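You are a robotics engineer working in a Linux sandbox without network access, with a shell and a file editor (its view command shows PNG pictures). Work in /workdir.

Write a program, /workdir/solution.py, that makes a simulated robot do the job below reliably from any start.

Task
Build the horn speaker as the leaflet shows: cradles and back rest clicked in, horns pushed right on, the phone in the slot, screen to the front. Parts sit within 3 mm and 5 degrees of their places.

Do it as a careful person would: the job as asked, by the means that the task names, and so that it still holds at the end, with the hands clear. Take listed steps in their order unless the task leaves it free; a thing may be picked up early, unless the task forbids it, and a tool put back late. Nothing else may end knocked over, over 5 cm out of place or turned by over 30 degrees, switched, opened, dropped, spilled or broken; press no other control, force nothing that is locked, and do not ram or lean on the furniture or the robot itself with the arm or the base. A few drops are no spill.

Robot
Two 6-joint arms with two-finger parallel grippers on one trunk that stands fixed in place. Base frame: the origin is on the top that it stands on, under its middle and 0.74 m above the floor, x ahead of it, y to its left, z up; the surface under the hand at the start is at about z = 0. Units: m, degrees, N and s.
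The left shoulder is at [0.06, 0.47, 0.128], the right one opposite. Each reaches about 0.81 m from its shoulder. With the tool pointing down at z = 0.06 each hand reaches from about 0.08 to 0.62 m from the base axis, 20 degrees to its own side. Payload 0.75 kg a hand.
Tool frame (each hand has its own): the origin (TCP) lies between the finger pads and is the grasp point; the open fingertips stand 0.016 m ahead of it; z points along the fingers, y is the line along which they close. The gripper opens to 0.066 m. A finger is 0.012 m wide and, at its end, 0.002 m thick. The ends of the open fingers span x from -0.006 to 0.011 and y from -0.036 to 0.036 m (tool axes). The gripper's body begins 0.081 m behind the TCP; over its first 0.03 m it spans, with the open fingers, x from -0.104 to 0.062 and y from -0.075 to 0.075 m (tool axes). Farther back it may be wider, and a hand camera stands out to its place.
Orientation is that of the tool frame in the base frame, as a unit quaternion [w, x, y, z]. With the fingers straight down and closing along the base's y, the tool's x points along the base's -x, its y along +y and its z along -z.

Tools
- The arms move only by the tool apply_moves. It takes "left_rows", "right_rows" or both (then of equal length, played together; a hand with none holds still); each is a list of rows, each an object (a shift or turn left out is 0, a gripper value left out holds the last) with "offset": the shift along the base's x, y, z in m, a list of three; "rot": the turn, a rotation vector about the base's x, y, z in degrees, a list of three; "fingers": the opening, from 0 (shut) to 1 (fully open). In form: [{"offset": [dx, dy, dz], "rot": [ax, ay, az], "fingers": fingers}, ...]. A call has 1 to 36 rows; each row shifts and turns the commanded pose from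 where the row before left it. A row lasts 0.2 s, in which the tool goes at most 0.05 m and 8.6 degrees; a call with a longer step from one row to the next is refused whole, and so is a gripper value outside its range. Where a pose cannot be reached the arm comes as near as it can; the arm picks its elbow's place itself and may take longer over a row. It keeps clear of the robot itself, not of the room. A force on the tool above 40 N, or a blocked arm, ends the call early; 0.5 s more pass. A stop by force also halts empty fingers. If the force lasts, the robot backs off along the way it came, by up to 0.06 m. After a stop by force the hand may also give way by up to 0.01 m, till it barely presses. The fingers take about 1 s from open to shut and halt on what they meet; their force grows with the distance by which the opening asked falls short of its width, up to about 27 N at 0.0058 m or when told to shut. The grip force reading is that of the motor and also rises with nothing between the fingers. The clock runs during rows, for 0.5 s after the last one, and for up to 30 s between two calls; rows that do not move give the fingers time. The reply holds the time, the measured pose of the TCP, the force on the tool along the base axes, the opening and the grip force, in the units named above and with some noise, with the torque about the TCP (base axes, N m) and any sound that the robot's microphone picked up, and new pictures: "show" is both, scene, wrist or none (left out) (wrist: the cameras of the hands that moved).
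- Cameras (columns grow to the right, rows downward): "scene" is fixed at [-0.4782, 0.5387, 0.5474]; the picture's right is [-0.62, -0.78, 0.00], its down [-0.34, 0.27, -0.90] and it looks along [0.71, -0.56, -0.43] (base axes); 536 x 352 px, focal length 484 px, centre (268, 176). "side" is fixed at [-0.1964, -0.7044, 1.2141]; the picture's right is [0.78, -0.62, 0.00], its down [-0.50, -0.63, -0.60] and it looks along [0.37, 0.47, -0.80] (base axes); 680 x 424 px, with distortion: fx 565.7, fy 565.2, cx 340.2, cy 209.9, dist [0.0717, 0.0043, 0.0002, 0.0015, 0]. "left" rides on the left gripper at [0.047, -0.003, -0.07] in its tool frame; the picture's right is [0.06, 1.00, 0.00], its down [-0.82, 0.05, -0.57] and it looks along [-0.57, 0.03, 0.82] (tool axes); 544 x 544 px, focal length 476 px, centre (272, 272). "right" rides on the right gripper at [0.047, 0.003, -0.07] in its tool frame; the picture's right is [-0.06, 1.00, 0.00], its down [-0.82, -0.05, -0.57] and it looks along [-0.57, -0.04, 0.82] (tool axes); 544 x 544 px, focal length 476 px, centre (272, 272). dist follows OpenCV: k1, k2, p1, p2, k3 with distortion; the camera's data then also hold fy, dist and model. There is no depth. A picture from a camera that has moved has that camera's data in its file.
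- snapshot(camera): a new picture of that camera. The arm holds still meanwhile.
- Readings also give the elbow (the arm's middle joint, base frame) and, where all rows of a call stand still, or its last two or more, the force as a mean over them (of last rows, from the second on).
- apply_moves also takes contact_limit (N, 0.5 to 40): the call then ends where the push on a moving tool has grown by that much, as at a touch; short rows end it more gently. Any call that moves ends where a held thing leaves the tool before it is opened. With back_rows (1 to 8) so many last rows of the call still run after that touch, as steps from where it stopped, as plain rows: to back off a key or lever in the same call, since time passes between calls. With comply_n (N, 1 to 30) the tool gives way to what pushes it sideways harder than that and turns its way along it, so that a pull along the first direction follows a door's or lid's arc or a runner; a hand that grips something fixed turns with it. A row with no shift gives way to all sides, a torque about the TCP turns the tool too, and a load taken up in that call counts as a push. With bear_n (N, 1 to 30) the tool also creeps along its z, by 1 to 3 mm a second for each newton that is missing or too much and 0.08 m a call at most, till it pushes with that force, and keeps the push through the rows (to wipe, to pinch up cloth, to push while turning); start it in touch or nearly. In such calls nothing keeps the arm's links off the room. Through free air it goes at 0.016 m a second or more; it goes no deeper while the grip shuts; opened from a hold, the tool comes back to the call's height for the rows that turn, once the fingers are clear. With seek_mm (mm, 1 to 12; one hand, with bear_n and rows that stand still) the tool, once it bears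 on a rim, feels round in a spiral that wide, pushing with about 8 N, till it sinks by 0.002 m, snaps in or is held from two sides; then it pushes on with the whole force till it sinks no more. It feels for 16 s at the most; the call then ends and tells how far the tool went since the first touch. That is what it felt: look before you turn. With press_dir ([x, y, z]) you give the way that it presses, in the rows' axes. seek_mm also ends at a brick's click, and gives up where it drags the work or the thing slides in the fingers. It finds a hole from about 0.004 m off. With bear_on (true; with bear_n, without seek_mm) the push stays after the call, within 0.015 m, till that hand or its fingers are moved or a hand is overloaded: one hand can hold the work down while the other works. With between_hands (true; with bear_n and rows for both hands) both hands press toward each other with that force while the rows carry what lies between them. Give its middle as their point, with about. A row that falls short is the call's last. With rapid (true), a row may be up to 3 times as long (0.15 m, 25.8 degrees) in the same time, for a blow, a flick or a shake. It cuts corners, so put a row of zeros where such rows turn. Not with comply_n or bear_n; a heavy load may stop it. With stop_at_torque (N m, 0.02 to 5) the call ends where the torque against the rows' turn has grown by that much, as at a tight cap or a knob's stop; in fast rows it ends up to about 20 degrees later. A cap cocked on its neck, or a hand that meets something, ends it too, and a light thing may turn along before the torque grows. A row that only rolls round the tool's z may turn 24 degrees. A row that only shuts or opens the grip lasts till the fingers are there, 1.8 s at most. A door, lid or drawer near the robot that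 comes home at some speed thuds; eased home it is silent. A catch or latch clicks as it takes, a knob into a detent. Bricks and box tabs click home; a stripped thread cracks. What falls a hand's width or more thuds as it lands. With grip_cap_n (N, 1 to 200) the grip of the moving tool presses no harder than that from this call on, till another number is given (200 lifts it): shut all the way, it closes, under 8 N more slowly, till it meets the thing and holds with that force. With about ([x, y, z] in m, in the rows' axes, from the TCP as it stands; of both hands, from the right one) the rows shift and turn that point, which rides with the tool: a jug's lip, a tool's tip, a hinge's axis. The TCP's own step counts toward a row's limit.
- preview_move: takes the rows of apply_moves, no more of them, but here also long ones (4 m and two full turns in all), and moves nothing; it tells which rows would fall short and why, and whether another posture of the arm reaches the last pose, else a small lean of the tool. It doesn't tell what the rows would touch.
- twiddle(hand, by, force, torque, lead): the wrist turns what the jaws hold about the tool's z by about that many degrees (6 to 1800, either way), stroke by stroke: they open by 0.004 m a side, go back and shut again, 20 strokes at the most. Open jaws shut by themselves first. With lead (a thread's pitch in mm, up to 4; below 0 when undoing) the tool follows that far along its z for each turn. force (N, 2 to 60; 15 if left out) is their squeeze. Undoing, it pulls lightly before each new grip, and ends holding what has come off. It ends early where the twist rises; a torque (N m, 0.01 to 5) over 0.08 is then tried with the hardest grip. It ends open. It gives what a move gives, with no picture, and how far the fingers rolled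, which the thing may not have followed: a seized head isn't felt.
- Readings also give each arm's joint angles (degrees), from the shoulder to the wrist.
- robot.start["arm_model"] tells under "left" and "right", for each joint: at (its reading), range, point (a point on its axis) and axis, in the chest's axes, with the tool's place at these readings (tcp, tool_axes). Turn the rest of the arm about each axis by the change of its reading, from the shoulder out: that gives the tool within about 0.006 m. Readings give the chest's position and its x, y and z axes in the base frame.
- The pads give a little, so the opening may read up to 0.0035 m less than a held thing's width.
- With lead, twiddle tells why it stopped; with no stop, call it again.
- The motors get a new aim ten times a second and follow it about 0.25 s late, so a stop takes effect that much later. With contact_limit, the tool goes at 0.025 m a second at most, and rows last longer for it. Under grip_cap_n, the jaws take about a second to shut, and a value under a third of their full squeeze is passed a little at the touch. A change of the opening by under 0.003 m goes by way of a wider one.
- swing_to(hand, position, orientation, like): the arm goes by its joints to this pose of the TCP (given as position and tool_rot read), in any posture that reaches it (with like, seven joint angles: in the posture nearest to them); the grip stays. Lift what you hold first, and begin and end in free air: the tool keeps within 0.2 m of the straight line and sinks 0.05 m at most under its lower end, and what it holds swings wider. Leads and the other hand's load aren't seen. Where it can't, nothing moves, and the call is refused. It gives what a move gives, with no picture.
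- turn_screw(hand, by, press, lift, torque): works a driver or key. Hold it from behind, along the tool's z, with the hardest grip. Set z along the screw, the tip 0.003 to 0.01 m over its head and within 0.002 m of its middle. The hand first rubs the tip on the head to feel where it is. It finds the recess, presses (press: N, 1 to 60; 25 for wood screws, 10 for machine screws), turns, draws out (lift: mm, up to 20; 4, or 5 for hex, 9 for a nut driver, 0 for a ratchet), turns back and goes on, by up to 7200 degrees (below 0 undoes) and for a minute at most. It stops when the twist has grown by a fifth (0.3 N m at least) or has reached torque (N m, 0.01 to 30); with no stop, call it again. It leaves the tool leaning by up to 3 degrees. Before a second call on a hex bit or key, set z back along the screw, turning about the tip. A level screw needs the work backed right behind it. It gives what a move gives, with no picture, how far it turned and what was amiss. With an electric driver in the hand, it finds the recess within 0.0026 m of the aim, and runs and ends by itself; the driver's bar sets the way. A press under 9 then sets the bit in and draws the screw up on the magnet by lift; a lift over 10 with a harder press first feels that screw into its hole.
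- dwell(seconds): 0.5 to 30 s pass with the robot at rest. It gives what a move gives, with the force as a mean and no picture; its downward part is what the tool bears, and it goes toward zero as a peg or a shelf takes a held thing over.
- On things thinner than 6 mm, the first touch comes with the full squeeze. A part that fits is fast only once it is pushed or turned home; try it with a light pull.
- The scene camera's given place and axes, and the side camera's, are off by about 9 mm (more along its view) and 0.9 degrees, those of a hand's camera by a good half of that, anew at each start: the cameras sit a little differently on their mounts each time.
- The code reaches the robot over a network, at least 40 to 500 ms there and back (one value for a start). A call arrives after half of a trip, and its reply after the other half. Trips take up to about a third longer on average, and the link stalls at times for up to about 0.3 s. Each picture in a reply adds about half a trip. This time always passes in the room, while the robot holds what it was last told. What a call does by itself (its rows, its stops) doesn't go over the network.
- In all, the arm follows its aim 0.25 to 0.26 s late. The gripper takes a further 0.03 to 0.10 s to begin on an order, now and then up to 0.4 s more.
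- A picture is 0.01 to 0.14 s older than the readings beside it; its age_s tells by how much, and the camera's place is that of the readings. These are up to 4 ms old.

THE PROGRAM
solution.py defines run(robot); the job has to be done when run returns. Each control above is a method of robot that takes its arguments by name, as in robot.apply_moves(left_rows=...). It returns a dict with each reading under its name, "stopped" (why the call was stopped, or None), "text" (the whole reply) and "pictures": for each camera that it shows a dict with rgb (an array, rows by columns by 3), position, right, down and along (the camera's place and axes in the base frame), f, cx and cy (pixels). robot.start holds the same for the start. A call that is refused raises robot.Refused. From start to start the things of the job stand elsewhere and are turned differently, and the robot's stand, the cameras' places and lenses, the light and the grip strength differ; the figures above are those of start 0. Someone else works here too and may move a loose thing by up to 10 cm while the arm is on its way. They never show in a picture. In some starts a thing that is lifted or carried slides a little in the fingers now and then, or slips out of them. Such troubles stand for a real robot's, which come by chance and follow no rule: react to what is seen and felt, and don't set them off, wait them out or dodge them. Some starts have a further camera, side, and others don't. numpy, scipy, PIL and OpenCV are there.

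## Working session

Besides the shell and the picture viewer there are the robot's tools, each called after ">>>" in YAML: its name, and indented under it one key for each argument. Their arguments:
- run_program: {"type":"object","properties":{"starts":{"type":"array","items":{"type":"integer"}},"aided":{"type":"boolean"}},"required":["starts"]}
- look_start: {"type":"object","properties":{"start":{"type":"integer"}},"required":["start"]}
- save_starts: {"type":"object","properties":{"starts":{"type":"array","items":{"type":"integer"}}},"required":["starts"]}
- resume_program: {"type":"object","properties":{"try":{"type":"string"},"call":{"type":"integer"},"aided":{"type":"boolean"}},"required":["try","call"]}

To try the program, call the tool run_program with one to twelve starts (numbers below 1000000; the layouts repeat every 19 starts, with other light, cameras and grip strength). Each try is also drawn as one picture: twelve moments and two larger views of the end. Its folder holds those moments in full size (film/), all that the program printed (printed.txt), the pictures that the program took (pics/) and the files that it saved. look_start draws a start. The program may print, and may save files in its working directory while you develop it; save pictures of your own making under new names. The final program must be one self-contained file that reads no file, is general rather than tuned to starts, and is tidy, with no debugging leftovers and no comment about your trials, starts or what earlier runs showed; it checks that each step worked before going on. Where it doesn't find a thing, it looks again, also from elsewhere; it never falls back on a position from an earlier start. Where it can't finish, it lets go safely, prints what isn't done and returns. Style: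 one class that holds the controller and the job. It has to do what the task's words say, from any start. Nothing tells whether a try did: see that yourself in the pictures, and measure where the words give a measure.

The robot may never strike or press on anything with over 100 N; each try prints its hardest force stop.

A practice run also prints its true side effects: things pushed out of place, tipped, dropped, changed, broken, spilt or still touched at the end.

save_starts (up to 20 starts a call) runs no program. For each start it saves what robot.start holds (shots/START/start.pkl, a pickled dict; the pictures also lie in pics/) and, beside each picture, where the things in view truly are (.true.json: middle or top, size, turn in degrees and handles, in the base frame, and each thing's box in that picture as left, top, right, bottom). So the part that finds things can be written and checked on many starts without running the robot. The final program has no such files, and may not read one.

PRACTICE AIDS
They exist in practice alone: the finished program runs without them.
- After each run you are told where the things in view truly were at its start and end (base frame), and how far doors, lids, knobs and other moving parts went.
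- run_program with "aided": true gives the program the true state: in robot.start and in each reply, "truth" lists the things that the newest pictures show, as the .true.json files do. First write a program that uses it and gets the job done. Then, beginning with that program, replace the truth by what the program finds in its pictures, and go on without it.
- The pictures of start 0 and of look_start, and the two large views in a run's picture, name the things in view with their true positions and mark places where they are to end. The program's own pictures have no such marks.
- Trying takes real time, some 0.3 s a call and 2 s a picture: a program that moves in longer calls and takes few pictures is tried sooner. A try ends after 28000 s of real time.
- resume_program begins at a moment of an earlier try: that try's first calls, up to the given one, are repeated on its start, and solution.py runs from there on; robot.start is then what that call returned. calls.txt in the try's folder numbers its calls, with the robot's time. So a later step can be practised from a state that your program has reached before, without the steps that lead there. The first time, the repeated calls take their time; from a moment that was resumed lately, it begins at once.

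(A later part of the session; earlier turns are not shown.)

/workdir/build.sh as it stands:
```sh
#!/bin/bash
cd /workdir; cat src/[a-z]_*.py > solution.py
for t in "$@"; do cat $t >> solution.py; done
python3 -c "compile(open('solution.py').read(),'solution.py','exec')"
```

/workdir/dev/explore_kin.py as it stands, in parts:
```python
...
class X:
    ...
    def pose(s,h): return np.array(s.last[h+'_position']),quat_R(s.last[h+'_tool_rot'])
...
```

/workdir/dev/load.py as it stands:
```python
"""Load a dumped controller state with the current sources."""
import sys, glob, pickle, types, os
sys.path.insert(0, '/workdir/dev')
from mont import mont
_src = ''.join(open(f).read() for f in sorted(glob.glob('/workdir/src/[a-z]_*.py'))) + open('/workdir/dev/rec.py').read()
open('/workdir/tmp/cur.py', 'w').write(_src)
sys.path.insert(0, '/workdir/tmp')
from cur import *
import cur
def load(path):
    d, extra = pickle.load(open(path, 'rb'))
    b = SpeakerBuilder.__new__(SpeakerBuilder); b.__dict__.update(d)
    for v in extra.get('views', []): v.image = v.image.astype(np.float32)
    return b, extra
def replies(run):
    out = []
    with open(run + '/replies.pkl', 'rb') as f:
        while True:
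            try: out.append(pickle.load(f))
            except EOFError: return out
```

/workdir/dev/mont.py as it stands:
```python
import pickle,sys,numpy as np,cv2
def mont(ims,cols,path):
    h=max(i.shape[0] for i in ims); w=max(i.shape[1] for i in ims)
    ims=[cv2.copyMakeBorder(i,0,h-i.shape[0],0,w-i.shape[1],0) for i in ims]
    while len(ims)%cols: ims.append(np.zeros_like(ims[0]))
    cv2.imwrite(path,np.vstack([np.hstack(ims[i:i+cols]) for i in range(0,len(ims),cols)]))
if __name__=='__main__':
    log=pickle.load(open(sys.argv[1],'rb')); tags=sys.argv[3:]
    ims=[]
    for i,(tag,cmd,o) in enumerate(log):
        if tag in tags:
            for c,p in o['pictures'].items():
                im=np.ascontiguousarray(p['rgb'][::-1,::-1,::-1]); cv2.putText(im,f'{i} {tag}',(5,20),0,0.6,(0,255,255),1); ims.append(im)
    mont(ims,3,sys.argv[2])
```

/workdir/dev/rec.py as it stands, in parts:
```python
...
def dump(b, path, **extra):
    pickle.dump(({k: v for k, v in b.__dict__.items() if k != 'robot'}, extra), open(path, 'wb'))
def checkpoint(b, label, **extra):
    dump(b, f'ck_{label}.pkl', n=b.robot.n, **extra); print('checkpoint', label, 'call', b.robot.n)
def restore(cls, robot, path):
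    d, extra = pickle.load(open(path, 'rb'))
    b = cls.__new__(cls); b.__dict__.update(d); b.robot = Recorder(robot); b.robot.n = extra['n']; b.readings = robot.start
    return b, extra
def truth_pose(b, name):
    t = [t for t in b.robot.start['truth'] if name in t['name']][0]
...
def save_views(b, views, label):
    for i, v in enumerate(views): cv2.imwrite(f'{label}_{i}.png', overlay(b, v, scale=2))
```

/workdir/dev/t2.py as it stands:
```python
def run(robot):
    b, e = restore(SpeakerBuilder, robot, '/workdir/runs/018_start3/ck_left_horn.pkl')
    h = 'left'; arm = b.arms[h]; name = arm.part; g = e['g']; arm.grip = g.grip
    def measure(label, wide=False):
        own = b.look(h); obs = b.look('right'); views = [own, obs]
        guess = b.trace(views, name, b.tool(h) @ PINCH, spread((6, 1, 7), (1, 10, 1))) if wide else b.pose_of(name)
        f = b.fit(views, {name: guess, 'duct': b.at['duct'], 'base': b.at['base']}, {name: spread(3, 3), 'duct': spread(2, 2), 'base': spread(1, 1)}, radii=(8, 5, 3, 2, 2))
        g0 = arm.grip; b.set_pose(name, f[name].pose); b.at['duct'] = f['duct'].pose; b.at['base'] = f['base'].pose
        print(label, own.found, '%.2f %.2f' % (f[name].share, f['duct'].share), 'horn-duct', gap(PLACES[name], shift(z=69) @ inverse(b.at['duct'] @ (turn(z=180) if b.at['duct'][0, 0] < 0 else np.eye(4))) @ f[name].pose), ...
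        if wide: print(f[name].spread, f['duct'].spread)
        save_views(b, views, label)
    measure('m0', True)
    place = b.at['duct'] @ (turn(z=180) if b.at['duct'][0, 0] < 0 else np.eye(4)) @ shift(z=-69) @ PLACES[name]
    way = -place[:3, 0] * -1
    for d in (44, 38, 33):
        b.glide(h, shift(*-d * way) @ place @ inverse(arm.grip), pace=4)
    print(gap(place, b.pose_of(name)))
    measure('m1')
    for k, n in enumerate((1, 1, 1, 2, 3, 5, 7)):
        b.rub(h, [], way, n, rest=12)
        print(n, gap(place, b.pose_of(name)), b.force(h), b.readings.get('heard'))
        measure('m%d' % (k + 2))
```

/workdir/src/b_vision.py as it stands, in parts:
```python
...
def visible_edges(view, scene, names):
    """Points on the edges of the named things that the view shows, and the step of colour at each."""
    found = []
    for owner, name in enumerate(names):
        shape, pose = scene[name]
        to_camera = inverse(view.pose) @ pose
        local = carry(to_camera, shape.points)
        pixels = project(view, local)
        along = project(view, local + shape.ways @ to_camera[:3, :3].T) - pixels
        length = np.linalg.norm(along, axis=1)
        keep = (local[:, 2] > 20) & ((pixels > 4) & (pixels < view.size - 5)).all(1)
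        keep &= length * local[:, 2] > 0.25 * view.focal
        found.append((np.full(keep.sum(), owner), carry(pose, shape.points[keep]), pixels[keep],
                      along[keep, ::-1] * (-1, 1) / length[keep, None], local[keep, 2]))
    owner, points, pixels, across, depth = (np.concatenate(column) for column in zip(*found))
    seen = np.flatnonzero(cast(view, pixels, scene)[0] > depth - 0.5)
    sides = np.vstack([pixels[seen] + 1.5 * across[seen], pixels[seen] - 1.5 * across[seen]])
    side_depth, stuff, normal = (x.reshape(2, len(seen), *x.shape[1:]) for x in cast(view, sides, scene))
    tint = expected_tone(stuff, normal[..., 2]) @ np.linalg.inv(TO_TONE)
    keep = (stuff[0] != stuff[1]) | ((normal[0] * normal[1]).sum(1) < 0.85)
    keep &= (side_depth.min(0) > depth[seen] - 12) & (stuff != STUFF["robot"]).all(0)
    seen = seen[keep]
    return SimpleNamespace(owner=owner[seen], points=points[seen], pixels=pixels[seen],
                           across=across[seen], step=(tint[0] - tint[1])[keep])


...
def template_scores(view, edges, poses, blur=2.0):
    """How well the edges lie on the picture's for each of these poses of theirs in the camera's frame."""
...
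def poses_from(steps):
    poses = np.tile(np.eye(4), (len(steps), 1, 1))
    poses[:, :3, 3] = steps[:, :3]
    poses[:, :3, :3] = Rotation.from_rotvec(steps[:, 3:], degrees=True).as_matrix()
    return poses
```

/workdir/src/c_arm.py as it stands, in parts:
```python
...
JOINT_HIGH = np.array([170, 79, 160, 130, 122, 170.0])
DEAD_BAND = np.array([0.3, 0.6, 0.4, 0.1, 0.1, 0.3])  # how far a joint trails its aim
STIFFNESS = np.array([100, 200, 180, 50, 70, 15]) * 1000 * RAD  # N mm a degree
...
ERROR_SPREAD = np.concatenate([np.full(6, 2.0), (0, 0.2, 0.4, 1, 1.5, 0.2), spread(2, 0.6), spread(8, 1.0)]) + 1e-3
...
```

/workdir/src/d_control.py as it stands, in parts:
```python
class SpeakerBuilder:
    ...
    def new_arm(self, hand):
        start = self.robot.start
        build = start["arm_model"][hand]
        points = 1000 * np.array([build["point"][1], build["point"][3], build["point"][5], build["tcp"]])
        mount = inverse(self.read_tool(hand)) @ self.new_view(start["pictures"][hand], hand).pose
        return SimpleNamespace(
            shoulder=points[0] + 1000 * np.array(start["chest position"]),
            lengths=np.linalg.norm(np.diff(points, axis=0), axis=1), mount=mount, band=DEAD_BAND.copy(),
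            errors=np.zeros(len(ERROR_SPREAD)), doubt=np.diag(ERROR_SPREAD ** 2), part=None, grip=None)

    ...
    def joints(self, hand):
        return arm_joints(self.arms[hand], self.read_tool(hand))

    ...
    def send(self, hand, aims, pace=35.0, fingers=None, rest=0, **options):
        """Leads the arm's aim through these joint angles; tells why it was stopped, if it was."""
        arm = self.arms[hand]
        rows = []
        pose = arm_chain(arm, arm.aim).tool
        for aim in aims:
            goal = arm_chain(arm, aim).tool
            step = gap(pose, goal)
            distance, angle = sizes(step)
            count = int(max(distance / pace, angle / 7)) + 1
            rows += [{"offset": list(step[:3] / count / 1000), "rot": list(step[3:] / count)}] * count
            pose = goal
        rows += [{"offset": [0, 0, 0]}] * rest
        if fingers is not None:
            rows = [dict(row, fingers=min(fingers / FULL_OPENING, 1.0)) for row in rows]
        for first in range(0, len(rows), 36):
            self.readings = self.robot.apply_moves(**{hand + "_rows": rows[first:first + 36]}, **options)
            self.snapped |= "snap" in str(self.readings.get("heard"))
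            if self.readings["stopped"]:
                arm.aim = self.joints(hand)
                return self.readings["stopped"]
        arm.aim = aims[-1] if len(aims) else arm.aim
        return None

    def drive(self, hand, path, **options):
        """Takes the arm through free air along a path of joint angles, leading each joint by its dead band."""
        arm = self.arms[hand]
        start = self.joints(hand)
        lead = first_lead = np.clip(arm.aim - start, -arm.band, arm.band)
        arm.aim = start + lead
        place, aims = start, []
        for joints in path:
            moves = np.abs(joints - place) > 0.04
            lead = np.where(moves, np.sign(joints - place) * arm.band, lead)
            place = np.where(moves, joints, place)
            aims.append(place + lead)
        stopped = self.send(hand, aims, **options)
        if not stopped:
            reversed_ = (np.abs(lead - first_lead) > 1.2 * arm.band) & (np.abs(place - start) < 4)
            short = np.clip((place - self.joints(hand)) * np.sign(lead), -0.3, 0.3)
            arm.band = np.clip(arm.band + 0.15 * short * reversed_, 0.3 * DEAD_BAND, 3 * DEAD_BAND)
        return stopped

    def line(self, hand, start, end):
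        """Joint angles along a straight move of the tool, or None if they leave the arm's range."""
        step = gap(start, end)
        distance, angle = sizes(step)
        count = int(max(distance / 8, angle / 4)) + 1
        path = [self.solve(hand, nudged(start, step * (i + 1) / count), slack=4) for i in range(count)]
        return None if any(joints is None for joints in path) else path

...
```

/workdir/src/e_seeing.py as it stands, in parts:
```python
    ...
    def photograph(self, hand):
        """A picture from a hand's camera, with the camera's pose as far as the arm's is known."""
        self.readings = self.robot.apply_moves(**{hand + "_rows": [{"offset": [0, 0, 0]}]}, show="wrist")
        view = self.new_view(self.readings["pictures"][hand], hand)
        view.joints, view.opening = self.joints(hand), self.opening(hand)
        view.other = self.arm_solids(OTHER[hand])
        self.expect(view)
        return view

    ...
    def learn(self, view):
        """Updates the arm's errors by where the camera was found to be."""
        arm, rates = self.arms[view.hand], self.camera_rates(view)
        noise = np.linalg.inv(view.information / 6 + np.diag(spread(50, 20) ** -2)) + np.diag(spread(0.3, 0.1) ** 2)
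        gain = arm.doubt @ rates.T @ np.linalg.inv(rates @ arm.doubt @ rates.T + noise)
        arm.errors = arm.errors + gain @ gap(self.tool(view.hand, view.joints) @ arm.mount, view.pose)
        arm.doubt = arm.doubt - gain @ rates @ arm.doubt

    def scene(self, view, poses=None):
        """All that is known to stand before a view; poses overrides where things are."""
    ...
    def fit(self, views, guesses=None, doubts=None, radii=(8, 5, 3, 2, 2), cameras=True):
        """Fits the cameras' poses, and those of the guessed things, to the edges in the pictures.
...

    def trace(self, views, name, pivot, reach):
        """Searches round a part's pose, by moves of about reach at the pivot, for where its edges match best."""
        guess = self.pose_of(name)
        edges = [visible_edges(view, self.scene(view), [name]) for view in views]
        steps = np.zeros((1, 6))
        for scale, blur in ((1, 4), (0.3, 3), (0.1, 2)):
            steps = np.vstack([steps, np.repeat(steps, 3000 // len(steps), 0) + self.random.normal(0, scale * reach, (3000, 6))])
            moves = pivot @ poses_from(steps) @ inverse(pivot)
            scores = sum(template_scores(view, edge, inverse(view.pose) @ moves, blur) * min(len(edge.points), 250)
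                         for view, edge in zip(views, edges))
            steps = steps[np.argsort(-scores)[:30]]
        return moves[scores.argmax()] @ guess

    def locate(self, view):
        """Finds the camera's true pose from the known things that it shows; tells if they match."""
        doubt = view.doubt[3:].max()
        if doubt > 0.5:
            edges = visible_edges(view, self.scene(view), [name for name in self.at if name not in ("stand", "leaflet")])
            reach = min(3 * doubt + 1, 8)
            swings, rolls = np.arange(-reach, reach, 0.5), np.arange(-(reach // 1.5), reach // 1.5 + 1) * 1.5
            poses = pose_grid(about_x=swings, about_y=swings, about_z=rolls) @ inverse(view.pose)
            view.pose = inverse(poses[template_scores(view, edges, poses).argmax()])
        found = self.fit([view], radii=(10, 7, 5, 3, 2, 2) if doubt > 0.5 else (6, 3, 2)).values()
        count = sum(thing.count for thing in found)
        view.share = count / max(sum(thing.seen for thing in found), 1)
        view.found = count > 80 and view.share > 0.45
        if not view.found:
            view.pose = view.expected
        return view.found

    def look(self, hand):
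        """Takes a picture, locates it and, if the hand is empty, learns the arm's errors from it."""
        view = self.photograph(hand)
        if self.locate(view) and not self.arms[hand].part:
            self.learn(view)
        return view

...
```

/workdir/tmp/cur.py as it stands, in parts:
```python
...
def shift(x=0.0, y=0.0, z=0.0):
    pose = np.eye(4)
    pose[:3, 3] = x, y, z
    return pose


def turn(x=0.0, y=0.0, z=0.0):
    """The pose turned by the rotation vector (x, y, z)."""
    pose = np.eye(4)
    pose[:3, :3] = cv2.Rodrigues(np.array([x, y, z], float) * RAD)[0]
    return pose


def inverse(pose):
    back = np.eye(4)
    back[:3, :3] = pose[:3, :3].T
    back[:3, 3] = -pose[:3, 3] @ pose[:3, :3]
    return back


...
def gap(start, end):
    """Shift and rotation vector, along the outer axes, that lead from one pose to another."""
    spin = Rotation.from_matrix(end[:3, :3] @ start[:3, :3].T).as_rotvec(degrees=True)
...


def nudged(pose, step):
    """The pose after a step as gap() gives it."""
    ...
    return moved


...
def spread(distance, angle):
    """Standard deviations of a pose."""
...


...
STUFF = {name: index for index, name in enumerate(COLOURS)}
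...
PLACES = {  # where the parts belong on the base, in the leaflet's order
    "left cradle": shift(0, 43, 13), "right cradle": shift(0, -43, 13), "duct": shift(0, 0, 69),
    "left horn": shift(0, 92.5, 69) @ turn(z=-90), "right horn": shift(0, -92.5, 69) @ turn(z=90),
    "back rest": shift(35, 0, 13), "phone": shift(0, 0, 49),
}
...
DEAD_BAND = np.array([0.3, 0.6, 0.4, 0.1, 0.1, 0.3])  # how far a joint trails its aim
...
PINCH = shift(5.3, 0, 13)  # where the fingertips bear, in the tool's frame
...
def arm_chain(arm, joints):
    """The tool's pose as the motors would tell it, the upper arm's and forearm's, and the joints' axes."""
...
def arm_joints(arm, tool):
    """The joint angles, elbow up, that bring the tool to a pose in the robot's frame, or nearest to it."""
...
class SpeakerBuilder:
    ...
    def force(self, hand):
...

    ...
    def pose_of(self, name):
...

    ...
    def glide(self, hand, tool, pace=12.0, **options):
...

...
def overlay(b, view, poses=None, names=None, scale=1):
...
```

View /workdir/tmp/v.png

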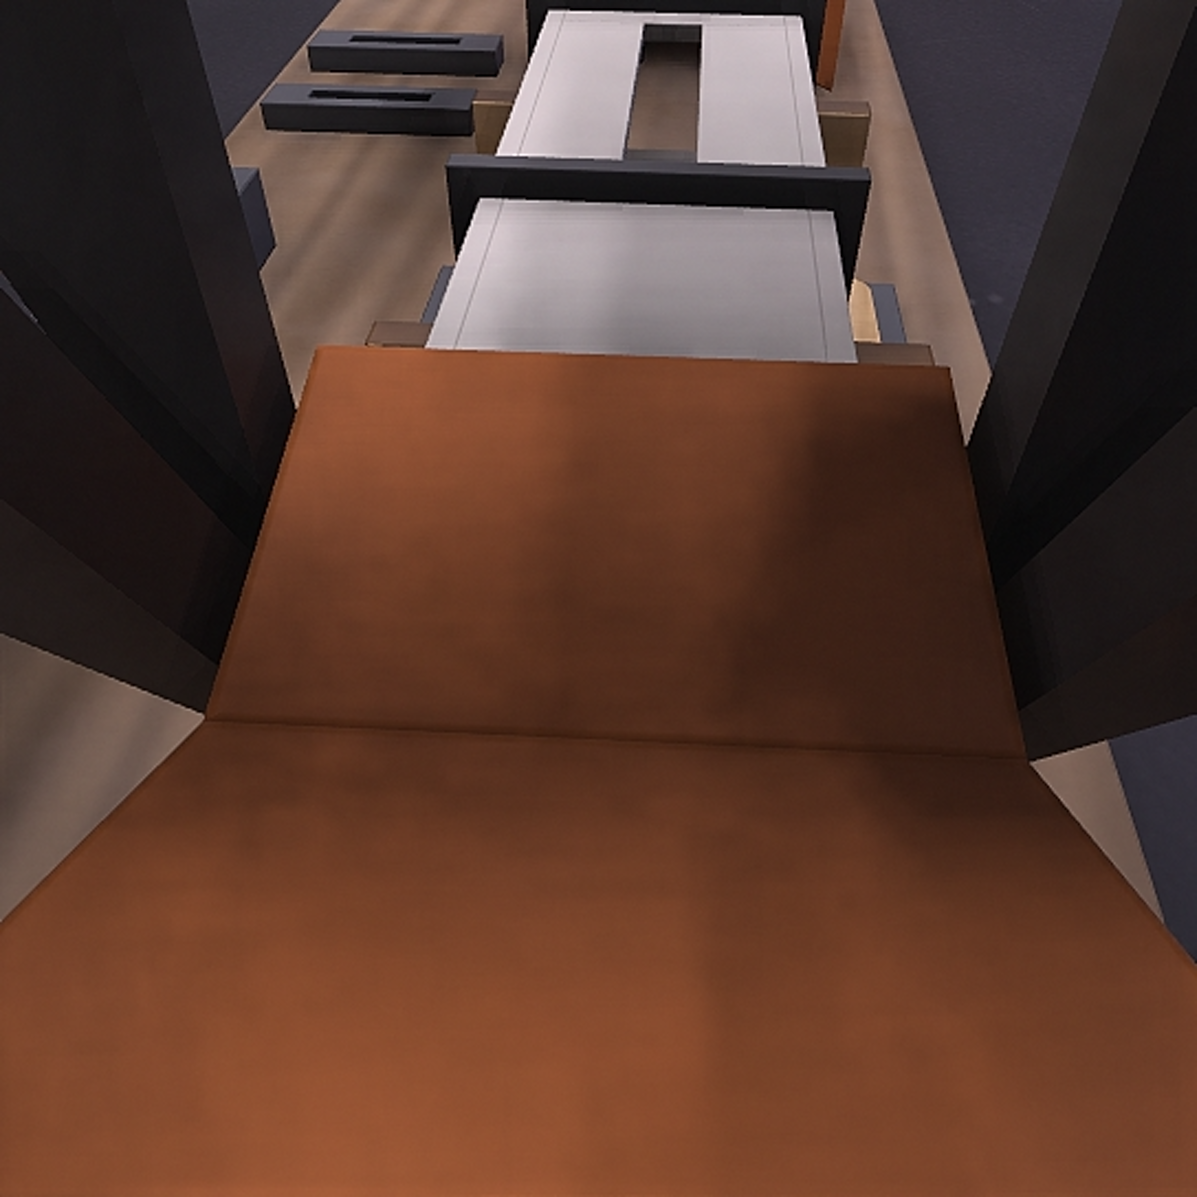

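```bash
cd /workdir && python3 - <<'E'
s=open('src/b_vision.py').read()
s=s.replace('''    keep &= (side_depth.min(0) > depth[seen] - 12) & (stuff != STUFF["robot"]).all(0)
''','''    keep &= (side_depth > depth[seen] - np.where(stuff == STUFF["robot"], 0, 12)).all(0)
''')
open('src/b_vision.py','w').write(s)
s=open('src/e_seeing.py').read()
a=s.index('    def trace('); b=s.index('    def locate(')
s=s[:a]+'''    def trace(self, views, name, guess, pivot, reach):
        """Searches round a guessed pose, by moves of about reach at the pivot, for where a part's edges match best."""
        edges = [visible_edges(view, self.scene(view, {name: guess}), [name]) for view in views]
        scales = [view.focal / np.linalg.norm(edge.points - view.pose[:3, 3], axis=1).mean() if len(edge.points) else 0
                  for view, edge in zip(views, edges)]
        steps = np.zeros((1, 6))
        for part, blur in ((1, 1.8), (0.3, 1.1), (0.1, 0.6)):
            tries = np.repeat(steps, 3000 // len(steps), 0) + self.random.normal(0, part * reach, (3000, 6))
            steps = np.vstack([steps, tries])
            moves = pivot @ poses_from(steps) @ inverse(pivot)
            scores = sum(template_scores(view, edge, inverse(view.pose) @ moves, max(blur * scale, 1.5))
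                         * np.sqrt(len(edge.points)) for view, edge, scale in zip(views, edges, scales))
            steps = steps[np.argsort(-scores)[:30]]
        return moves[scores.argmax()] @ guess

'''+s[b:]
open('src/e_seeing.py','w').write(s)
E
cat > tmp/a.py <<'E'
import sys; sys.path.insert(0,'/workdir/dev')
from load import *
b,e=load('/workdir/runs/018_start3/ck_left_horn.pkl')
R=replies('/workdir/runs/019_start3')
h='left'; arm=b.arms[h]; name=arm.part; g0=e['g'].grip
class Fake:
    def __init__(s,L): s.L=L
    def apply_moves(s,**k): return s.L.pop(0)
b.robot=Fake([r[2] for r in R[1:] if r[2].get('pictures')])
ims=[]
for k in range(6):
    arm.grip=g0
    own=b.look(h); obs=b.look('right')
    print('own',own.found,'%.2f'%own.share,gap(own.expected,own.pose))
    tool=own.pose@inverse(arm.mount)
    for views in ([own],[own,obs]):
      guess=tool@g0
      p=b.trace(views,name,guess,tool@PINCH,spread((5,.7,6),(.7,8,.7)))
      for q in (p,guess):
        f=b.fit(views,{name:q,'duct':b.at['duct']},{name:spread(3,3),'duct':spread((.5,3,.5),.5)},radii=(8,5,3,2,2))
        print('  ',len(views),'%.2f'%f[name].share,f[name].count,gap(g0,arm.mount@inverse(own.pose)@f[name].pose),f[name].spread,gap(PLACES[name],f[name].pose))
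    b.at['duct']=f['duct'].pose
    ims.append(overlay(b,own,{name:f[name].pose}))
mont(ims,3,'/workdir/tmp/v.png')
E
python3 tmp/a.py
```

```text
own True 0.64 [ 0.12  0.06 -0.12  0.03 -0.03 -0.06]
   1 0.80 59 [ 0.98 -0.18 -2.36 -0.12 -0.69 -0.55] [0.37 0.46 0.46 0.35 0.72 0.32] [ 0.39 45.21 -2.11  0.27  0.09  0.04]
   1 0.81 60 [ 0.97 -0.19 -2.35 -0.07 -0.71 -0.53] [0.38 0.46 0.46 0.36 0.72 0.32] [ 0.38 45.2  -2.16  0.24  0.15  0.02]
   2 0.68 221 [ 0.96 -0.26 -2.45  0.06 -0.43 -0.63] [0.22 0.33 0.25 0.26 0.35 0.21] [ 0.19 45.15 -2.19  0.51  0.31  0.16]
   2 0.68 221 [ 0.95 -0.27 -2.45  0.07 -0.41 -0.62] [0.22 0.33 0.25 0.26 0.35 0.21] [ 0.18 45.16 -2.21  0.51  0.33  0.16]
own True 0.90 [ 0.36 -0.14 -0.21  0.01  0.13 -0.03]
   1 0.62 46 [ 0.99 -0.28 -3.18 -0.47  1.5  -1.05] [0.35 0.5  0.44 0.67 0.68 0.61] [-1.79 42.99  3.89 -8.14 -0.8   2.35]
   1 0.82 61 [ 1.01 -0.17 -2.28 -0.01 -0.85 -0.46] [0.33 0.48 0.37 0.36 0.69 0.41] [ -1.68  42.82   2.94 -10.49  -0.41   1.73]
   2 0.66 207 [ 1.03 -0.19 -2.55 -0.13 -0.19 -0.56] [0.21 0.34 0.23 0.26 0.31 0.26] [-1.56 42.69  3.08 -9.85 -0.48  1.83]
   2 0.66 205 [ 1.03 -0.19 -2.55 -0.11 -0.19 -0.54] [0.21 0.34 0.23 0.26 0.31 0.26] [-1.55 42.69  3.07 -9.85 -0.46  1.81]
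own True 0.89 [ 0.27 -0.09  0.02 -0.06  0.13 -0.04]
   1 0.66 49 [ 1.05 -0.12 -3.09  0.3   1.13 -0.16] [0.34 0.52 0.49 0.73 0.67 0.62] [-0.62 36.84  2.98 -8.59 -0.11  1.15]
   1 0.82 61 [ 1.   -0.17 -2.29 -0.06 -0.83 -0.5 ] [0.32 0.5  0.39 0.38 0.65 0.41] [ -0.68  36.61   2.15 -10.57  -0.45   1.52]
   2 0.69 212 [ 1.04 -0.2  -2.53 -0.07 -0.29 -0.57] [0.2  0.36 0.23 0.28 0.31 0.27] [ -0.52  36.5    2.29 -10.03  -0.42   1.57]
   2 0.69 213 [ 1.04 -0.19 -2.52 -0.09 -0.32 -0.56] [0.2  0.36 0.23 0.28 0.31 0.27] [ -0.52  36.5    2.27 -10.06  -0.44   1.57]
own True 0.82 [-0.13  0.84 -0.75 -0.09  0.01 -0.06]
   1 0.66 49 [ 1.01 -0.24 -3.07 -0.39  1.2  -0.89] [0.38 0.54 0.47 0.67 0.65 0.61] [-0.34 31.93  2.22 -8.59 -0.83  1.95]
   1 0.86 64 [ 1.01 -0.17 -2.3  -0.08 -0.83 -0.51] [0.36 0.52 0.41 0.35 0.6  0.39] [ -0.26  31.65   1.37 -10.63  -0.56   1.54]
   2 0.62 191 [ 1.05 -0.21 -2.62 -0.06 -0.05 -0.57] [0.21 0.38 0.24 0.29 0.32 0.28] [ 0.   31.45  1.63 -9.85 -0.49  1.57]
   2 0.63 192 [ 1.04 -0.2  -2.62 -0.08 -0.04 -0.58] [0.21 0.37 0.24 0.29 0.32 0.29] [ 0.01 31.43  1.61 -9.84 -0.52  1.59]
own True 0.90 [ 0.45  1.1  -0.32 -0.12  0.06 -0.11]
   1 0.66 49 [ 0.98 -0.25 -3.13 -0.55  1.39 -1.05] [0.39 0.58 0.5  0.68 0.64 0.58] [-0.34 29.79  2.11 -8.29 -0.99  2.09]
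   1 0.85 63 [ 1.02 -0.17 -2.3  -0.06 -0.8  -0.5 ] [0.37 0.56 0.43 0.34 0.6  0.38] [ -0.21  29.66   1.2  -10.49  -0.59   1.49]
   2 0.67 203 [ 1.06 -0.21 -2.59 -0.14 -0.16 -0.62] [0.21 0.4  0.25 0.27 0.32 0.28] [ 0.19 29.67  1.45 -9.87 -0.57  1.59]
   2 0.67 203 [ 1.06 -0.2  -2.58 -0.17 -0.18 -0.64] [0.21 0.4  0.25 0.27 0.32 0.28] [ 0.2  29.67  1.41 -9.89 -0.6   1.6 ]
own True 0.87 [ 0.13  0.98 -0.99 -0.04 -0.04 -0.12]
   1 0.69 51 [ 0.99 -0.24 -3.45 -0.44  2.14 -0.93] [0.35 0.6  0.49 0.56 0.64 0.54] [ 0.15 28.18  1.95 -7.43 -0.97  1.93]
   1 0.86 64 [ 1.01 -0.17 -2.31 -0.09 -0.8  -0.51] [0.37 0.57 0.45 0.35 0.6  0.38] [  0.18  27.96   0.77 -10.38  -0.67   1.48]
   2 0.60 185 [ 1.05 -0.19 -2.66  0.03  0.04 -0.47] [0.21 0.42 0.26 0.29 0.33 0.29] [ 0.43 27.97  1.26 -9.54 -0.43  1.43]
   2 0.59 183 [ 1.04 -0.18 -2.66  0.1   0.09 -0.4 ] [0.21 0.42 0.26 0.3  0.34 0.29] [ 0.43 27.94  1.2  -9.5  -0.37  1.36]
```

```bash
cd /workdir && cat > dev/t2.py <<'E'
def run(robot):
    b, e = restore(SpeakerBuilder, robot, '/workdir/runs/018_start3/ck_left_horn.pkl')
    h = 'left'; arm = b.arms[h]; name = arm.part; g = e['g']; arm.grip = g.grip
    def seat(): return b.at['duct'] @ (turn(z=180) if b.at['duct'][0, 0] < 0 else np.eye(4)) @ shift(z=-69) @ PLACES[name]
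    def measure(label, both=False):
        own = b.look(h); views = [own] + ([b.look('right')] if both else [])
        guess = own.pose @ inverse(arm.mount) @ arm.grip
        f = b.fit(views, {name: guess, 'duct': b.at['duct']}, {name: spread(3, 3), 'duct': spread((.5, 3, .5), .5)}, radii=(12, 8, 5, 3, 2, 2))
        b.learn(own); g0 = arm.grip
        if both: arm.grip = arm.mount @ inverse(own.pose) @ f[name].pose
        b.at['duct'] = f['duct'].pose
        print(label, '%.2f %.2f' % (f[name].share, f['duct'].share), 'horn-duct', gap(seat(), f[name].pose), 'duct', b.at['duct'][:3, 3], 'slip', gap(g0, arm.mount @ inverse(own.pose) @ f[name].pose))
        save_views(b, views, label)
    measure('m0', True)
    place = seat(); way = place[:3, 0]
    for k, d in enumerate((40, 35, 31, 26, 20, 14, 8, 4, 1, -2, -5)):
        b.glide(h, shift(*-d * way) @ place @ inverse(arm.grip), pace=2, rest=3)
        print(d, gap(place, b.pose_of(name)), b.force(h), b.readings.get('heard'))
        measure('m%d' % (k + 1))
        if b.at['duct'][1, 3] < -4: break
    checkpoint(b, 'on')
E
./build.sh dev/rec.py dev/t2.py
```

```text
(no output)
```

>>> resume_program:
  try: "018_start3"
  call: 135
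  aided: true

```text
start 3: the program ran to its end; ended at 348 s after 12 calls; force stops 0; side effects: sp horn0 is still touched; picture: runs/020_start3/film.png
truly, at the start (base frame, m): grey sound duct middle [0.289, 0.252, 0.035], turned -106.0 degrees; orange horn middle [0.171, 0.33, 0.053], turned -90.0 degrees; orange horn middle [0.171, -0.22, 0.053], turned -90.0 degrees; teal phone middle [0.303, -0.01, 0.071], turned -90.0 degrees; notched cradle middle [0.283, -0.135, 0.04], turned -90.0 degrees; notched cradle middle [0.283, -0.19, 0.04], turned -90.0 degrees; padded back rest middle [0.293, 0.125, 0.073], turned -90.0 degrees; speaker leaflet middle [0.487, 0.025, 0.133], turned -78.0 degrees; speaker parts board middle [0.215, 0.055, 0.022], turned -90.0 degrees; slotted speaker base middle [0.18, 0.055, 0.015], turned -90.0 degrees
truly, at the end (base frame, m): grey sound duct middle [0.18, 0.048, 0.07], turned -90.0 degrees; orange horn middle [0.18, 0.171, 0.066], turned -180.0 degrees; orange horn middle [0.171, -0.22, 0.053], turned -90.0 degrees; teal phone middle [0.303, -0.01, 0.071], turned -90.0 degrees; notched cradle middle [0.18, 0.098, 0.043], turned 90.0 degrees; notched cradle middle [0.18, 0.006, 0.044], turned -90.0 degrees; padded back rest middle [0.293, 0.125, 0.073], turned -90.0 degrees; slotted speaker base middle [0.18, 0.055, 0.015], turned -90.0 degrees; speaker parts board middle [0.215, 0.055, 0.022], turned -90.0 degrees; speaker leaflet middle [0.487, 0.025, 0.133], turned -78.0 degrees
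m0 0.58 0.83 horn-duct [ 0.62 43.82 -2.24  0.6   0.24 -0.05] duct [-0.09  1.37 69.08] slip [ 0.94 -0.25 -2.42 -0.01 -0.38 -0.62]
40 [-1.21 37.69  0.86 -0.25 -0.16 -0.07] [-0.65  2.22 -0.33] None
m1 0.73 0.91 horn-duct [-1.03 37.33  0.73 -0.69 -0.13 -0.28] duct [-0.15  1.59 69.15] slip [ 0.07  0.07  0.09 -0.03 -0.38  0.18]
35 [-0.76 35.43 -2.26  0.48  0.27 -0.  ] [-1.    2.1  -0.34] None
m2 0.69 0.81 horn-duct [-0.52 34.11 -2.86 -1.29  0.28 -0.26] duct [-0.08  1.67 69.17] slip [-0.97  0.06  0.45  0.03 -1.58  0.31]
31 [ 0.13 31.01 -2.75  0.48  0.26 -0.16] [-0.36  2.07 -0.34] None
m3 0.88 0.90 horn-duct [ 0.22 30.68 -2.94  0.02  0.24 -0.15] duct [-0.09  1.68 69.14] slip [ 0.07  0.06  0.06 -0.02 -0.29  0.11]
26 [-1.03 26.47 -3.12  0.39  0.32  0.  ] [-0.32  2.53 -0.31] None
m4 0.84 0.92 horn-duct [-0.45 30.67 -3.72 -0.05  0.2  -0.08] duct [-0.29 -2.84 69.18] slip [ 0.09  0.08  0.04 -0.11 -0.29  0.11]
20 [ 0.55 22.18 -2.48  0.97  0.05 -0.13] [-1.11  5.55  0.38] None
m5 0.79 0.63 horn-duct [-0.16 28.01 -3.22  0.69 -0.53  0.11] duct [ 0.14 -4.14 69.37] slip [ 0.46  0.12 -0.09 -0.3   0.05  0.11]
checkpoint on call 147
```

```bash
cd /workdir && python3 - <<'E'
s=open('src/d_control.py').read()
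old=s[s.index('        if not stopped:\n            reversed_'):s.index('        return stopped\n\n    def line')]
new='''        if not stopped:
            end = self.joints(hand)
            reversed_ = (np.abs(lead - first_lead) > 1.2 * arm.band) & (np.abs(place - start) < 4)
            short = np.clip((place - end) * np.sign(lead), -0.3, 0.3)
            arm.band = np.clip(arm.band + 0.15 * short * reversed_, 0.3 * DEAD_BAND, 3 * DEAD_BAND)
            trailing = ((end - start) * np.sign(lead) > 0.1) | (np.abs(place - start) > 4)
            arm.aim = np.where(trailing, end + np.sign(lead) * arm.band, arm.aim)
'''
s=s.replace(old,new)
open('src/d_control.py','w').write(s)
E
cat > dev/t2.py <<'E'
def run(robot):
    b, e = restore(SpeakerBuilder, robot, '/workdir/runs/018_start3/ck_left_horn.pkl')
    h = 'left'; arm = b.arms[h]; name = arm.part; g = e['g']; arm.grip = g.grip
    place = shift(z=70) @ g.place; way = place[:3, 0]; log = []
    send = b.send
    def spy(hand, aims, **k):
        a0 = arm.aim.copy(); q0 = b.joints(hand); r = send(hand, aims, **k)
        log.append((a0, aims[-1] if len(aims) else a0, q0, b.joints(hand), b.readings['time_s'])); return r
    b.send = spy
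    b.glide(h, shift(z=70) @ b.tool(h))
    for rep in range(5):
        b.glide(h, shift(*-75 * way) @ place @ inverse(arm.grip)); out = []
        for d in (60, 50, 42, 36, 31, 26, 20):
            b.glide(h, shift(*-d * way) @ place @ inverse(arm.grip), pace=3)
            out.append(gap(place, b.pose_of(name))[:3] - (0, d, 0))
        print(*np.round(out, 1)); print('   ', arm.band)
    pickle.dump(log, open('log.pkl', 'wb'))
E
./build.sh dev/rec.py dev/t2.py
```

```text
(no output)
```

>>> resume_program:
  try: "018_start3"
  call: 135
  aided: true

```text
start 3: the program ran to its end; ended at 395 s after 41 calls; force stops 0; side effects: sp horn0 is still touched; picture: runs/021_start3/film.png
truly, at the start (base frame, m): grey sound duct middle [0.289, 0.252, 0.035], turned -106.0 degrees; orange horn middle [0.171, 0.33, 0.053], turned -90.0 degrees; orange horn middle [0.171, -0.22, 0.053], turned -90.0 degrees; teal phone middle [0.303, -0.01, 0.071], turned -90.0 degrees; notched cradle middle [0.283, -0.135, 0.04], turned -90.0 degrees; notched cradle middle [0.283, -0.19, 0.04], turned -90.0 degrees; padded back rest middle [0.293, 0.125, 0.073], turned -90.0 degrees; speaker leaflet middle [0.487, 0.025, 0.133], turned -78.0 degrees; speaker parts board middle [0.215, 0.055, 0.022], turned -90.0 degrees; slotted speaker base middle [0.18, 0.055, 0.015], turned -90.0 degrees
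truly, at the end (base frame, m): grey sound duct middle [0.18, 0.057, 0.069], turned -90.0 degrees; orange horn middle [0.181, 0.168, 0.14], turned -180.0 degrees; orange horn middle [0.171, -0.22, 0.053], turned -90.0 degrees; teal phone middle [0.303, -0.01, 0.071], turned -90.0 degrees; notched cradle middle [0.18, 0.099, 0.043], turned 90.0 degrees; notched cradle middle [0.18, 0.013, 0.043], turned -90.0 degrees; padded back rest middle [0.293, 0.125, 0.073], turned -90.0 degrees; slotted speaker base middle [0.18, 0.056, 0.015], turned -90.0 degrees; speaker parts board middle [0.215, 0.055, 0.022], turned -90.0 degrees; speaker leaflet middle [0.487, 0.025, 0.133], turned -78.0 degrees
[ 0.6 -0.8 -0.4] [0.3 2.4 1.1] [ 0.1 -2.2 -0.5] [-0.6  1.8 -0.2] [ 0.3 -0.1 -0.7] [-1.1  0.5  2.3] [ 0.6 -0.8 -1.6]
    [0.27 0.42 0.49 0.06 0.14 0.29]
[-0.8  1.8 -0.7] [-1.3  0.1  0.5] [-0.6  0.5 -1.6] [ 0.7 -0.8  0.2] [ 0.7 -0.1 -0.5] [ 0.5 -0.5  0.9] [-0.1 -0.9 -0.5]
    [0.22 0.45 0.53 0.06 0.16 0.23]
[ 1.4 -0.6 -0.1] [-1.   1.3 -0.6] [-0.4  0.3 -0.9] [ 0.  -1.1 -0.1] [-0.2  1.2  0.4] [ 1.5 -0.   0.1] [-0.6 -0.6  0.3]
    [0.28 0.44 0.52 0.11 0.14 0.32]
[-0.2 -1.8 -0.3] [-0.2  1.   0.1] [ 1.3 -1.1 -1.3] [-0.   0.9 -0.8] [0.1 0.3 0.4] [0.4 1.2 0.4] [ 0.6 -1.8 -0.1]
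    [0.24 0.41 0.5  0.05 0.15 0.32]
[-0.5 -0.6 -1.2] [ 0.7  1.3 -1.1] [-1.2  0.   0.6] [ 0.8 -1.1 -0.2] [ 0.4 -0.2 -0.4] [-1.1  1.3  1.1] [ 0.7 -0.6 -0.1]
    [0.2  0.39 0.52 0.05 0.22 0.31]
```

```bash
cd /workdir && cat > tmp/a.py <<'E'
import sys; sys.path.insert(0,'/workdir/dev')
from load import *
b,e=load('/workdir/runs/018_start3/ck_left_horn.pkl'); arm=b.arms['left']
L=pickle.load(open('/workdir/runs/021_start3/log.pkl','rb')); R=replies('/workdir/runs/021_start3')
cmd=arm_chain(arm,L[0][0]).tool
for (a0,a1,q0,q1,t),r in zip(L,R[1:]):
    for row in r[1]['left_rows']: cmd=nudged(cmd,np.r_[1000*np.array(row['offset']),row.get('rot',[0,0,0])])
    qa=arm_joints(arm,cmd); 
    if t<365: print('%.1f'%t,len(r[1]['left_rows']),'dq',q1-q0,'lag',qa-q1,'cart',gap(cmd,arm_chain(arm,q1).tool))
E
python3 tmp/a.py
```

```text
329.4 10 dq [-0.21 -4.28 -8.29 -0.01 13.43 -0.34] lag [ 0.08 -1.39 -0.5   0.08  0.29  0.02] cart [ -1.04   0.68 -10.63   1.47   0.65  -0.03]
331.2 5 dq [ 2.71 -7.27  5.46 -0.25 -0.16  2.17] lag [ 0.41 -1.25  0.56  0.02 -0.14  0.61] cart [-0.94 -3.43 -3.71  0.77  0.4   0.19]
333.6 8 dq [-1.36  2.66 -2.4   0.1  -0.43 -1.05] lag [-0.2  -0.38 -0.42  0.18  0.19 -0.06] cart [ 0.05  1.28 -4.3   0.51  0.39  0.2 ]
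335.2 4 dq [-0.62  1.45 -1.81  0.16  0.89 -0.53] lag [-0.32 -0.08 -0.55  0.07  0.24 -0.29] cart [ 0.88  2.17 -3.26  0.33  0.19  0.07]
336.9 5 dq [-0.8   2.07 -2.03 -0.03 -0.24 -0.63] lag [-0.14 -0.49 -0.18 -0.11 -0.08 -0.39] cart [ 0.79  1.25 -3.83  0.72  0.15 -0.28]
337.9 1 dq [-0.15  0.25 -0.36 -0.09  0.04 -0.62] lag [-0.17 -0.12 -0.63 -0.09  0.39 -0.25] cart [ 0.68  1.98 -3.96  0.37  0.03 -0.08]
339.3 3 dq [-0.26  1.26 -1.37  0.01  0.09 -0.27] lag [-0.23 -0.15 -0.71 -0.1   0.56 -0.13] cart [ 1.19  1.87 -4.56  0.32 -0.    0.11]
340.5 2 dq [-0.28  0.76 -1.45 -0.29  1.04 -0.25] lag [-0.29 -0.09 -0.34  0.19 -0.16 -0.03] cart [ 0.35  2.32 -2.3   0.48  0.38  0.3 ]
341.9 3 dq [-0.4   1.21 -0.7   0.37 -0.98  0.03] lag [-0.28 -0.21 -0.49  0.26 -0.08 -0.3 ] cart [ 0.01  2.61 -3.81  0.63  0.48  0.04]
344.3 8 dq [ 3.82 -9.22  9.82 -0.07 -0.36  3.54] lag [-0.02 -1.38  0.92  0.09 -0.22  0.02] cart [ 1.58 -4.12 -2.49  0.58  0.36  0.05]
346.7 8 dq [-1.38  2.06 -1.8  -0.04 -0.12 -1.44] lag [-0.47 -0.32 -0.39  0.15 -0.27 -0.41] cart [ 0.96  3.19 -3.84  0.84  0.48  0.09]
348.3 4 dq [-0.85  1.69 -2.12  0.03  0.12 -0.96] lag [-0.27 -0.1  -0.5   0.12  0.02 -0.03] cart [ 0.26  2.49 -3.13  0.49  0.32  0.27]
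349.9 4 dq [-0.45  1.67 -1.41  0.13  0.03 -0.48] lag [-0.13 -0.18 -0.73 -0.01  0.18  0.32] cart [-0.27  2.91 -4.83  0.7   0.27  0.46]
351.2 3 dq [-0.11  0.96 -1.51 -0.21  0.19  0.1 ] lag [-0.25 -0.19 -0.63  0.07  0.29  0.22] cart [ 0.51  2.21 -4.39  0.49  0.26  0.5 ]
352.4 2 dq [-0.27  0.76 -0.74  0.   -0.03  0.05] lag [-0.38 -0.12 -0.78  0.26  0.57 -0.24] cart [ 0.8   2.04 -4.68  0.22  0.33  0.24]
353.6 2 dq [-0.46  1.16 -1.59  0.2   0.87 -0.47] lag [-0.34 -0.35 -0.35  0.14  0.13 -0.51] cart [ 1.14  1.49 -3.92  0.47  0.3  -0.13]
355.0 3 dq [-0.29  1.04 -0.99 -0.2  -0.18 -0.64] lag [-0.33 -0.59 -0.15  0.1  -0.24 -0.48] cart [ 1.23  1.73 -4.47  0.87  0.39 -0.14]
357.4 8 dq [ 3.37 -9.97 10.77 -0.01 -0.93  3.26] lag [ 0.3  -1.22  0.69  0.2  -0.25  0.33] cart [-0.87 -3.69 -2.8   0.64  0.52  0.07]
359.8 8 dq [-0.66  2.94 -2.84 -0.04 -0.28 -0.47] lag [-0.47 -0.36 -0.27  0.32 -0.07 -0.55] cart [ 0.95  1.81 -3.43  0.52  0.52  0.01]
361.4 4 dq [-1.06  1.62 -1.62  0.18  0.5  -1.13] lag [-0.35 -0.31 -0.46  0.26  0.09 -0.39] cart [ 0.43  2.   -4.11  0.54  0.46  0.03]
362.9 4 dq [-0.52  1.31 -1.45  0.07 -0.24 -0.45] lag [-0.2  -0.2  -0.73 -0.    0.31 -0.29] cart [ 0.31  2.58 -4.94  0.57  0.2  -0.07]
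364.3 3 dq [-0.44  1.1  -1.42  0.13  0.09 -0.57] lag [ 0.01 -0.17 -0.75 -0.26  0.62  0.02] cart [ 0.29  1.57 -4.9   0.37 -0.13 -0.03]
```

```bash
cd /workdir && python3 - <<'E'
s=open('src/d_control.py').read()
a=s.index('    def drive('); b=s.index('    def line(')
s=s[:a]+'''    def drive(self, hand, path, **options):
        """Takes the arm through free air along a path of joint angles, leading each joint by its dead band."""
        arm = self.arms[hand]
        start = self.joints(hand)
        lead = first_lead = np.clip(arm.aim - start, -arm.band - 0.3, arm.band + 0.3)
        arm.aim = start + lead
        place, aims = start, []
        for joints in path:
            moves = np.abs(joints - place) > 0.04
            lead = np.where(moves, np.sign(joints - place) * arm.band, lead)
            place = np.where(moves, joints, place)
            aims.append(place + lead)
        stopped = self.send(hand, aims, **options)
        if not stopped:
            end, far = self.joints(hand), np.abs(place - start) > 4
            reversed_ = (np.abs(lead - first_lead) > 1.2 * arm.band) & ~far & arm.in_step
            short = np.clip((place - end) * np.sign(lead), -0.3, 0.3)
            arm.band = np.clip(arm.band + 0.12 * short * reversed_, 0.5 * DEAD_BAND, 2.5 * DEAD_BAND)
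            trailing = ((end - start) * np.sign(lead) > 0.1) | far
            arm.aim = arm.aim + (end + np.sign(lead) * arm.band - arm.aim) * trailing * np.where(arm.in_step, 0.5, 0.9)
            arm.in_step |= trailing
        return stopped

'''+s[b:]
s=s.replace('''            self.snapped |= "snap" in str(self.readings.get("heard"))
''','''            self.snapped |= "snap" in str(self.readings.get("heard"))
            arm.in_step &= not (self.readings["stopped"] or "bear_n" in options)
''')
s=s.replace('''errors=np.zeros(len(ERROR_SPREAD)), doubt=np.diag(ERROR_SPREAD ** 2), part=None, grip=None)''','''in_step=np.zeros(6, bool),  # whether each joint's aim is known; the robot shifts it in contact
            errors=np.zeros(len(ERROR_SPREAD)), doubt=np.diag(ERROR_SPREAD ** 2), part=None, grip=None)''')
open('src/d_control.py','w').write(s)
s=open('src/c_arm.py').read()
s=s.replace('DEAD_BAND = np.array([0.3, 0.6, 0.4, 0.1, 0.1, 0.3])','DEAD_BAND = np.array([0.27, 0.6, 0.5, 0.1, 0.15, 0.3])')
open('src/c_arm.py','w').write(s)
s=open('dev/rec.py').read()
s=s.replace("b.readings = robot.start\n","b.readings = robot.start\n    for a in b.arms.values(): a.__dict__.setdefault('in_step', np.zeros(6, bool))\n")
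open('dev/rec.py','w').write(s)
E
cat > dev/t2.py <<'E'
def run(robot):
    b, e = restore(SpeakerBuilder, robot, '/workdir/runs/018_start3/ck_left_horn.pkl')
    h = 'left'; arm = b.arms[h]; name = arm.part; g = e['g']; arm.grip = g.grip
    def seat(): return b.at['duct'] @ (turn(z=180) if b.at['duct'][0, 0] < 0 else np.eye(4)) @ shift(z=-69) @ PLACES[name]
    def measure(label, both=False):
        own = b.look(h); views = [own] + ([b.look('right')] if both else [])
        guess = own.pose @ inverse(arm.mount) @ arm.grip
        f = b.fit(views, {name: guess, 'duct': b.at['duct']}, {name: spread(3, 3), 'duct': spread((.5, 3, .5), .5)}, radii=(12, 8, 5, 3, 2, 2))
        b.learn(own); g0 = arm.grip
        if both: arm.grip = arm.mount @ inverse(own.pose) @ f[name].pose
        b.at['duct'] = f['duct'].pose
        print(label, '%.2f %.2f' % (f[name].share, f['duct'].share), 'horn-duct', gap(seat(), f[name].pose), 'duct', b.at['duct'][:3, 3], 'slip', gap(g0, arm.mount @ inverse(own.pose) @ f[name].pose))
        save_views(b, views, label)
    measure('m0', True)
    place = seat(); way = place[:3, 0]
    for d in (60, 50, 42): b.glide(h, shift(*-d * way) @ place @ inverse(arm.grip), pace=4)
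    for k, d in enumerate((35, 26, 18, 12, 8, 4, 1, -2, -5)):
        b.glide(h, shift(*-d * way) @ place @ inverse(arm.grip), pace=2, rest=3)
        print(d, gap(place, b.pose_of(name)), b.force(h), b.readings.get('heard'))
        measure('m%d' % (k + 1))
        if b.at['duct'][1, 3] < -4: break
    checkpoint(b, 'on')
E
./build.sh dev/rec.py dev/t2.py
```

```text
(no output)
```

>>> resume_program:
  try: "018_start3"
  call: 135
  aided: true

```text
start 3: the program ran to its end; ended at 367 s after 23 calls; force stops 0; side effects: sp horn0 is still touched; picture: runs/022_start3/film.png
truly, at the start (base frame, m): grey sound duct middle [0.289, 0.252, 0.035], turned -106.0 degrees; orange horn middle [0.171, 0.33, 0.053], turned -90.0 degrees; orange horn middle [0.171, -0.22, 0.053], turned -90.0 degrees; teal phone middle [0.303, -0.01, 0.071], turned -90.0 degrees; notched cradle middle [0.283, -0.135, 0.04], turned -90.0 degrees; notched cradle middle [0.283, -0.19, 0.04], turned -90.0 degrees; padded back rest middle [0.293, 0.125, 0.073], turned -90.0 degrees; speaker leaflet middle [0.487, 0.025, 0.133], turned -78.0 degrees; speaker parts board middle [0.215, 0.055, 0.022], turned -90.0 degrees; slotted speaker base middle [0.18, 0.055, 0.015], turned -90.0 degrees
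truly, at the end (base frame, m): grey sound duct middle [0.18, 0.051, 0.069], turned -90.0 degrees; orange horn middle [0.18, 0.145, 0.069], turned -180.0 degrees; orange horn middle [0.171, -0.22, 0.053], turned -90.0 degrees; teal phone middle [0.303, -0.01, 0.071], turned -90.0 degrees; notched cradle middle [0.18, 0.097, 0.043], turned 90.0 degrees; notched cradle middle [0.18, 0.009, 0.043], turned -90.0 degrees; padded back rest middle [0.293, 0.125, 0.073], turned -90.0 degrees; slotted speaker base middle [0.18, 0.054, 0.015], turned -90.0 degrees; speaker parts board middle [0.215, 0.055, 0.022], turned -90.0 degrees; speaker leaflet middle [0.487, 0.025, 0.133], turned -78.0 degrees
m0 0.58 0.83 horn-duct [ 0.62 43.81 -2.25  0.6   0.23 -0.04] duct [-0.09  1.38 69.07] slip [ 0.93 -0.25 -2.42 -0.03 -0.37 -0.64]
35 [-0.81 35.52  0.87 -0.16  0.07 -0.05] [-0.58  2.36 -0.54] None
m1 0.78 0.92 horn-duct [-0.47 35.16  0.87 -0.55  0.2  -0.2 ] duct [-0.18  1.69 69.12] slip [ 0.1   0.05  0.08  0.1  -0.4   0.22]
26 [-1.05 25.1  -0.05 -0.08  0.11  0.13] [-0.53  2.45 -0.78] None
m2 0.86 0.95 horn-duct [-0.52 24.77 -0.04 -0.46  0.12 -0.14] duct [-0.35  1.59 69.14] slip [ 0.05  0.06  0.1   0.05 -0.36  0.16]
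18 [-0.11 17.98  0.13 -0.09  0.09  0.06] [-0.6   2.4  -0.78] None
m3 0.91 0.96 horn-duct [ 0.2  17.59  0.09 -0.59  0.13 -0.17] duct [-0.43  1.47 69.25] slip [ 0.09  0.06  0.06  0.07 -0.33  0.2 ]
12 [ 0.08 11.93 -0.17 -0.03 -0.01  0.06] [-0.63  3.04  0.14] None
m4 0.88 0.97 horn-duct [ 0.05 12.38 -0.41 -0.55  0.04 -0.14] duct [-0.46  1.   69.28] slip [ 0.1   0.07  0.05  0.05 -0.33  0.19]
8 [-0.8   8.7  -0.15 -0.21 -0.02  0.14] [-0.52  3.15  0.56] None
m5 0.85 0.96 horn-duct [-0.31 10.92 -0.69 -0.69  0.04 -0.12] duct [-0.52 -0.66 69.42] slip [ 0.1   0.07  0.06  0.06 -0.33  0.19]
4 [ 0.44  3.54  0.01 -0.21 -0.03 -0.01] [-0.72  3.37  0.75] None
m6 0.88 0.97 horn-duct [ 0.6   6.8  -0.61 -0.67  0.01 -0.08] duct [-0.44 -1.69 69.5 ] slip [ 0.11  0.07  0.07  0.04 -0.38  0.17]
1 [ 0.6  -0.4   0.2  -0.05 -0.04  0.08] [-0.69  3.12  0.8 ] None
m7 0.77 0.97 horn-duct [ 0.49  4.12 -0.51 -0.71  0.17 -0.03] duct [-0.44 -3.07 69.61] slip [ 0.17  0.06  0.05  0.16 -0.48  0.29]
-2 [ 0.22 -3.1  -0.1  -0.06 -0.05  0.17] [-0.72  3.34  1.56] None
m8 0.86 0.93 horn-duct [ 0.14  1.01 -0.7  -0.79  0.01  0.2 ] duct [-0.43 -2.66 69.55] slip [ 0.1   0.07  0.17  0.06 -0.61  0.18]
-5 [ 0.68 -4.29 -0.12  0.02 -0.14  0.09] [-0.85  3.67  2.3 ] None
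m9 0.77 0.96 horn-duct [ 0.15  1.22 -0.09 -0.12  0.1  -0.01] duct [-0.18 -3.49 69.42] slip [ 0.19  0.09  0.06  0.2  -0.55  0.35]
checkpoint on call 158
```

```bash
cd /workdir && python3 - <<'E'
import cv2,glob
f=sorted(glob.glob('runs/022_start3/pics/*left.png'))
a=cv2.imread(f[-1])[::-1,::-1]; print(cv2.imread('runs/022_start3/film.png').shape, cv2.imread(sorted(glob.glob('runs/022_start3/film/*'))[-1]).shape)
cv2.imwrite('tmp/v.png',cv2.resize(a,None,fx=1.5,fy=1.5,interpolation=cv2.INTER_CUBIC))
E
```

```text
(1000, 1280, 3) (400, 640, 3)
```

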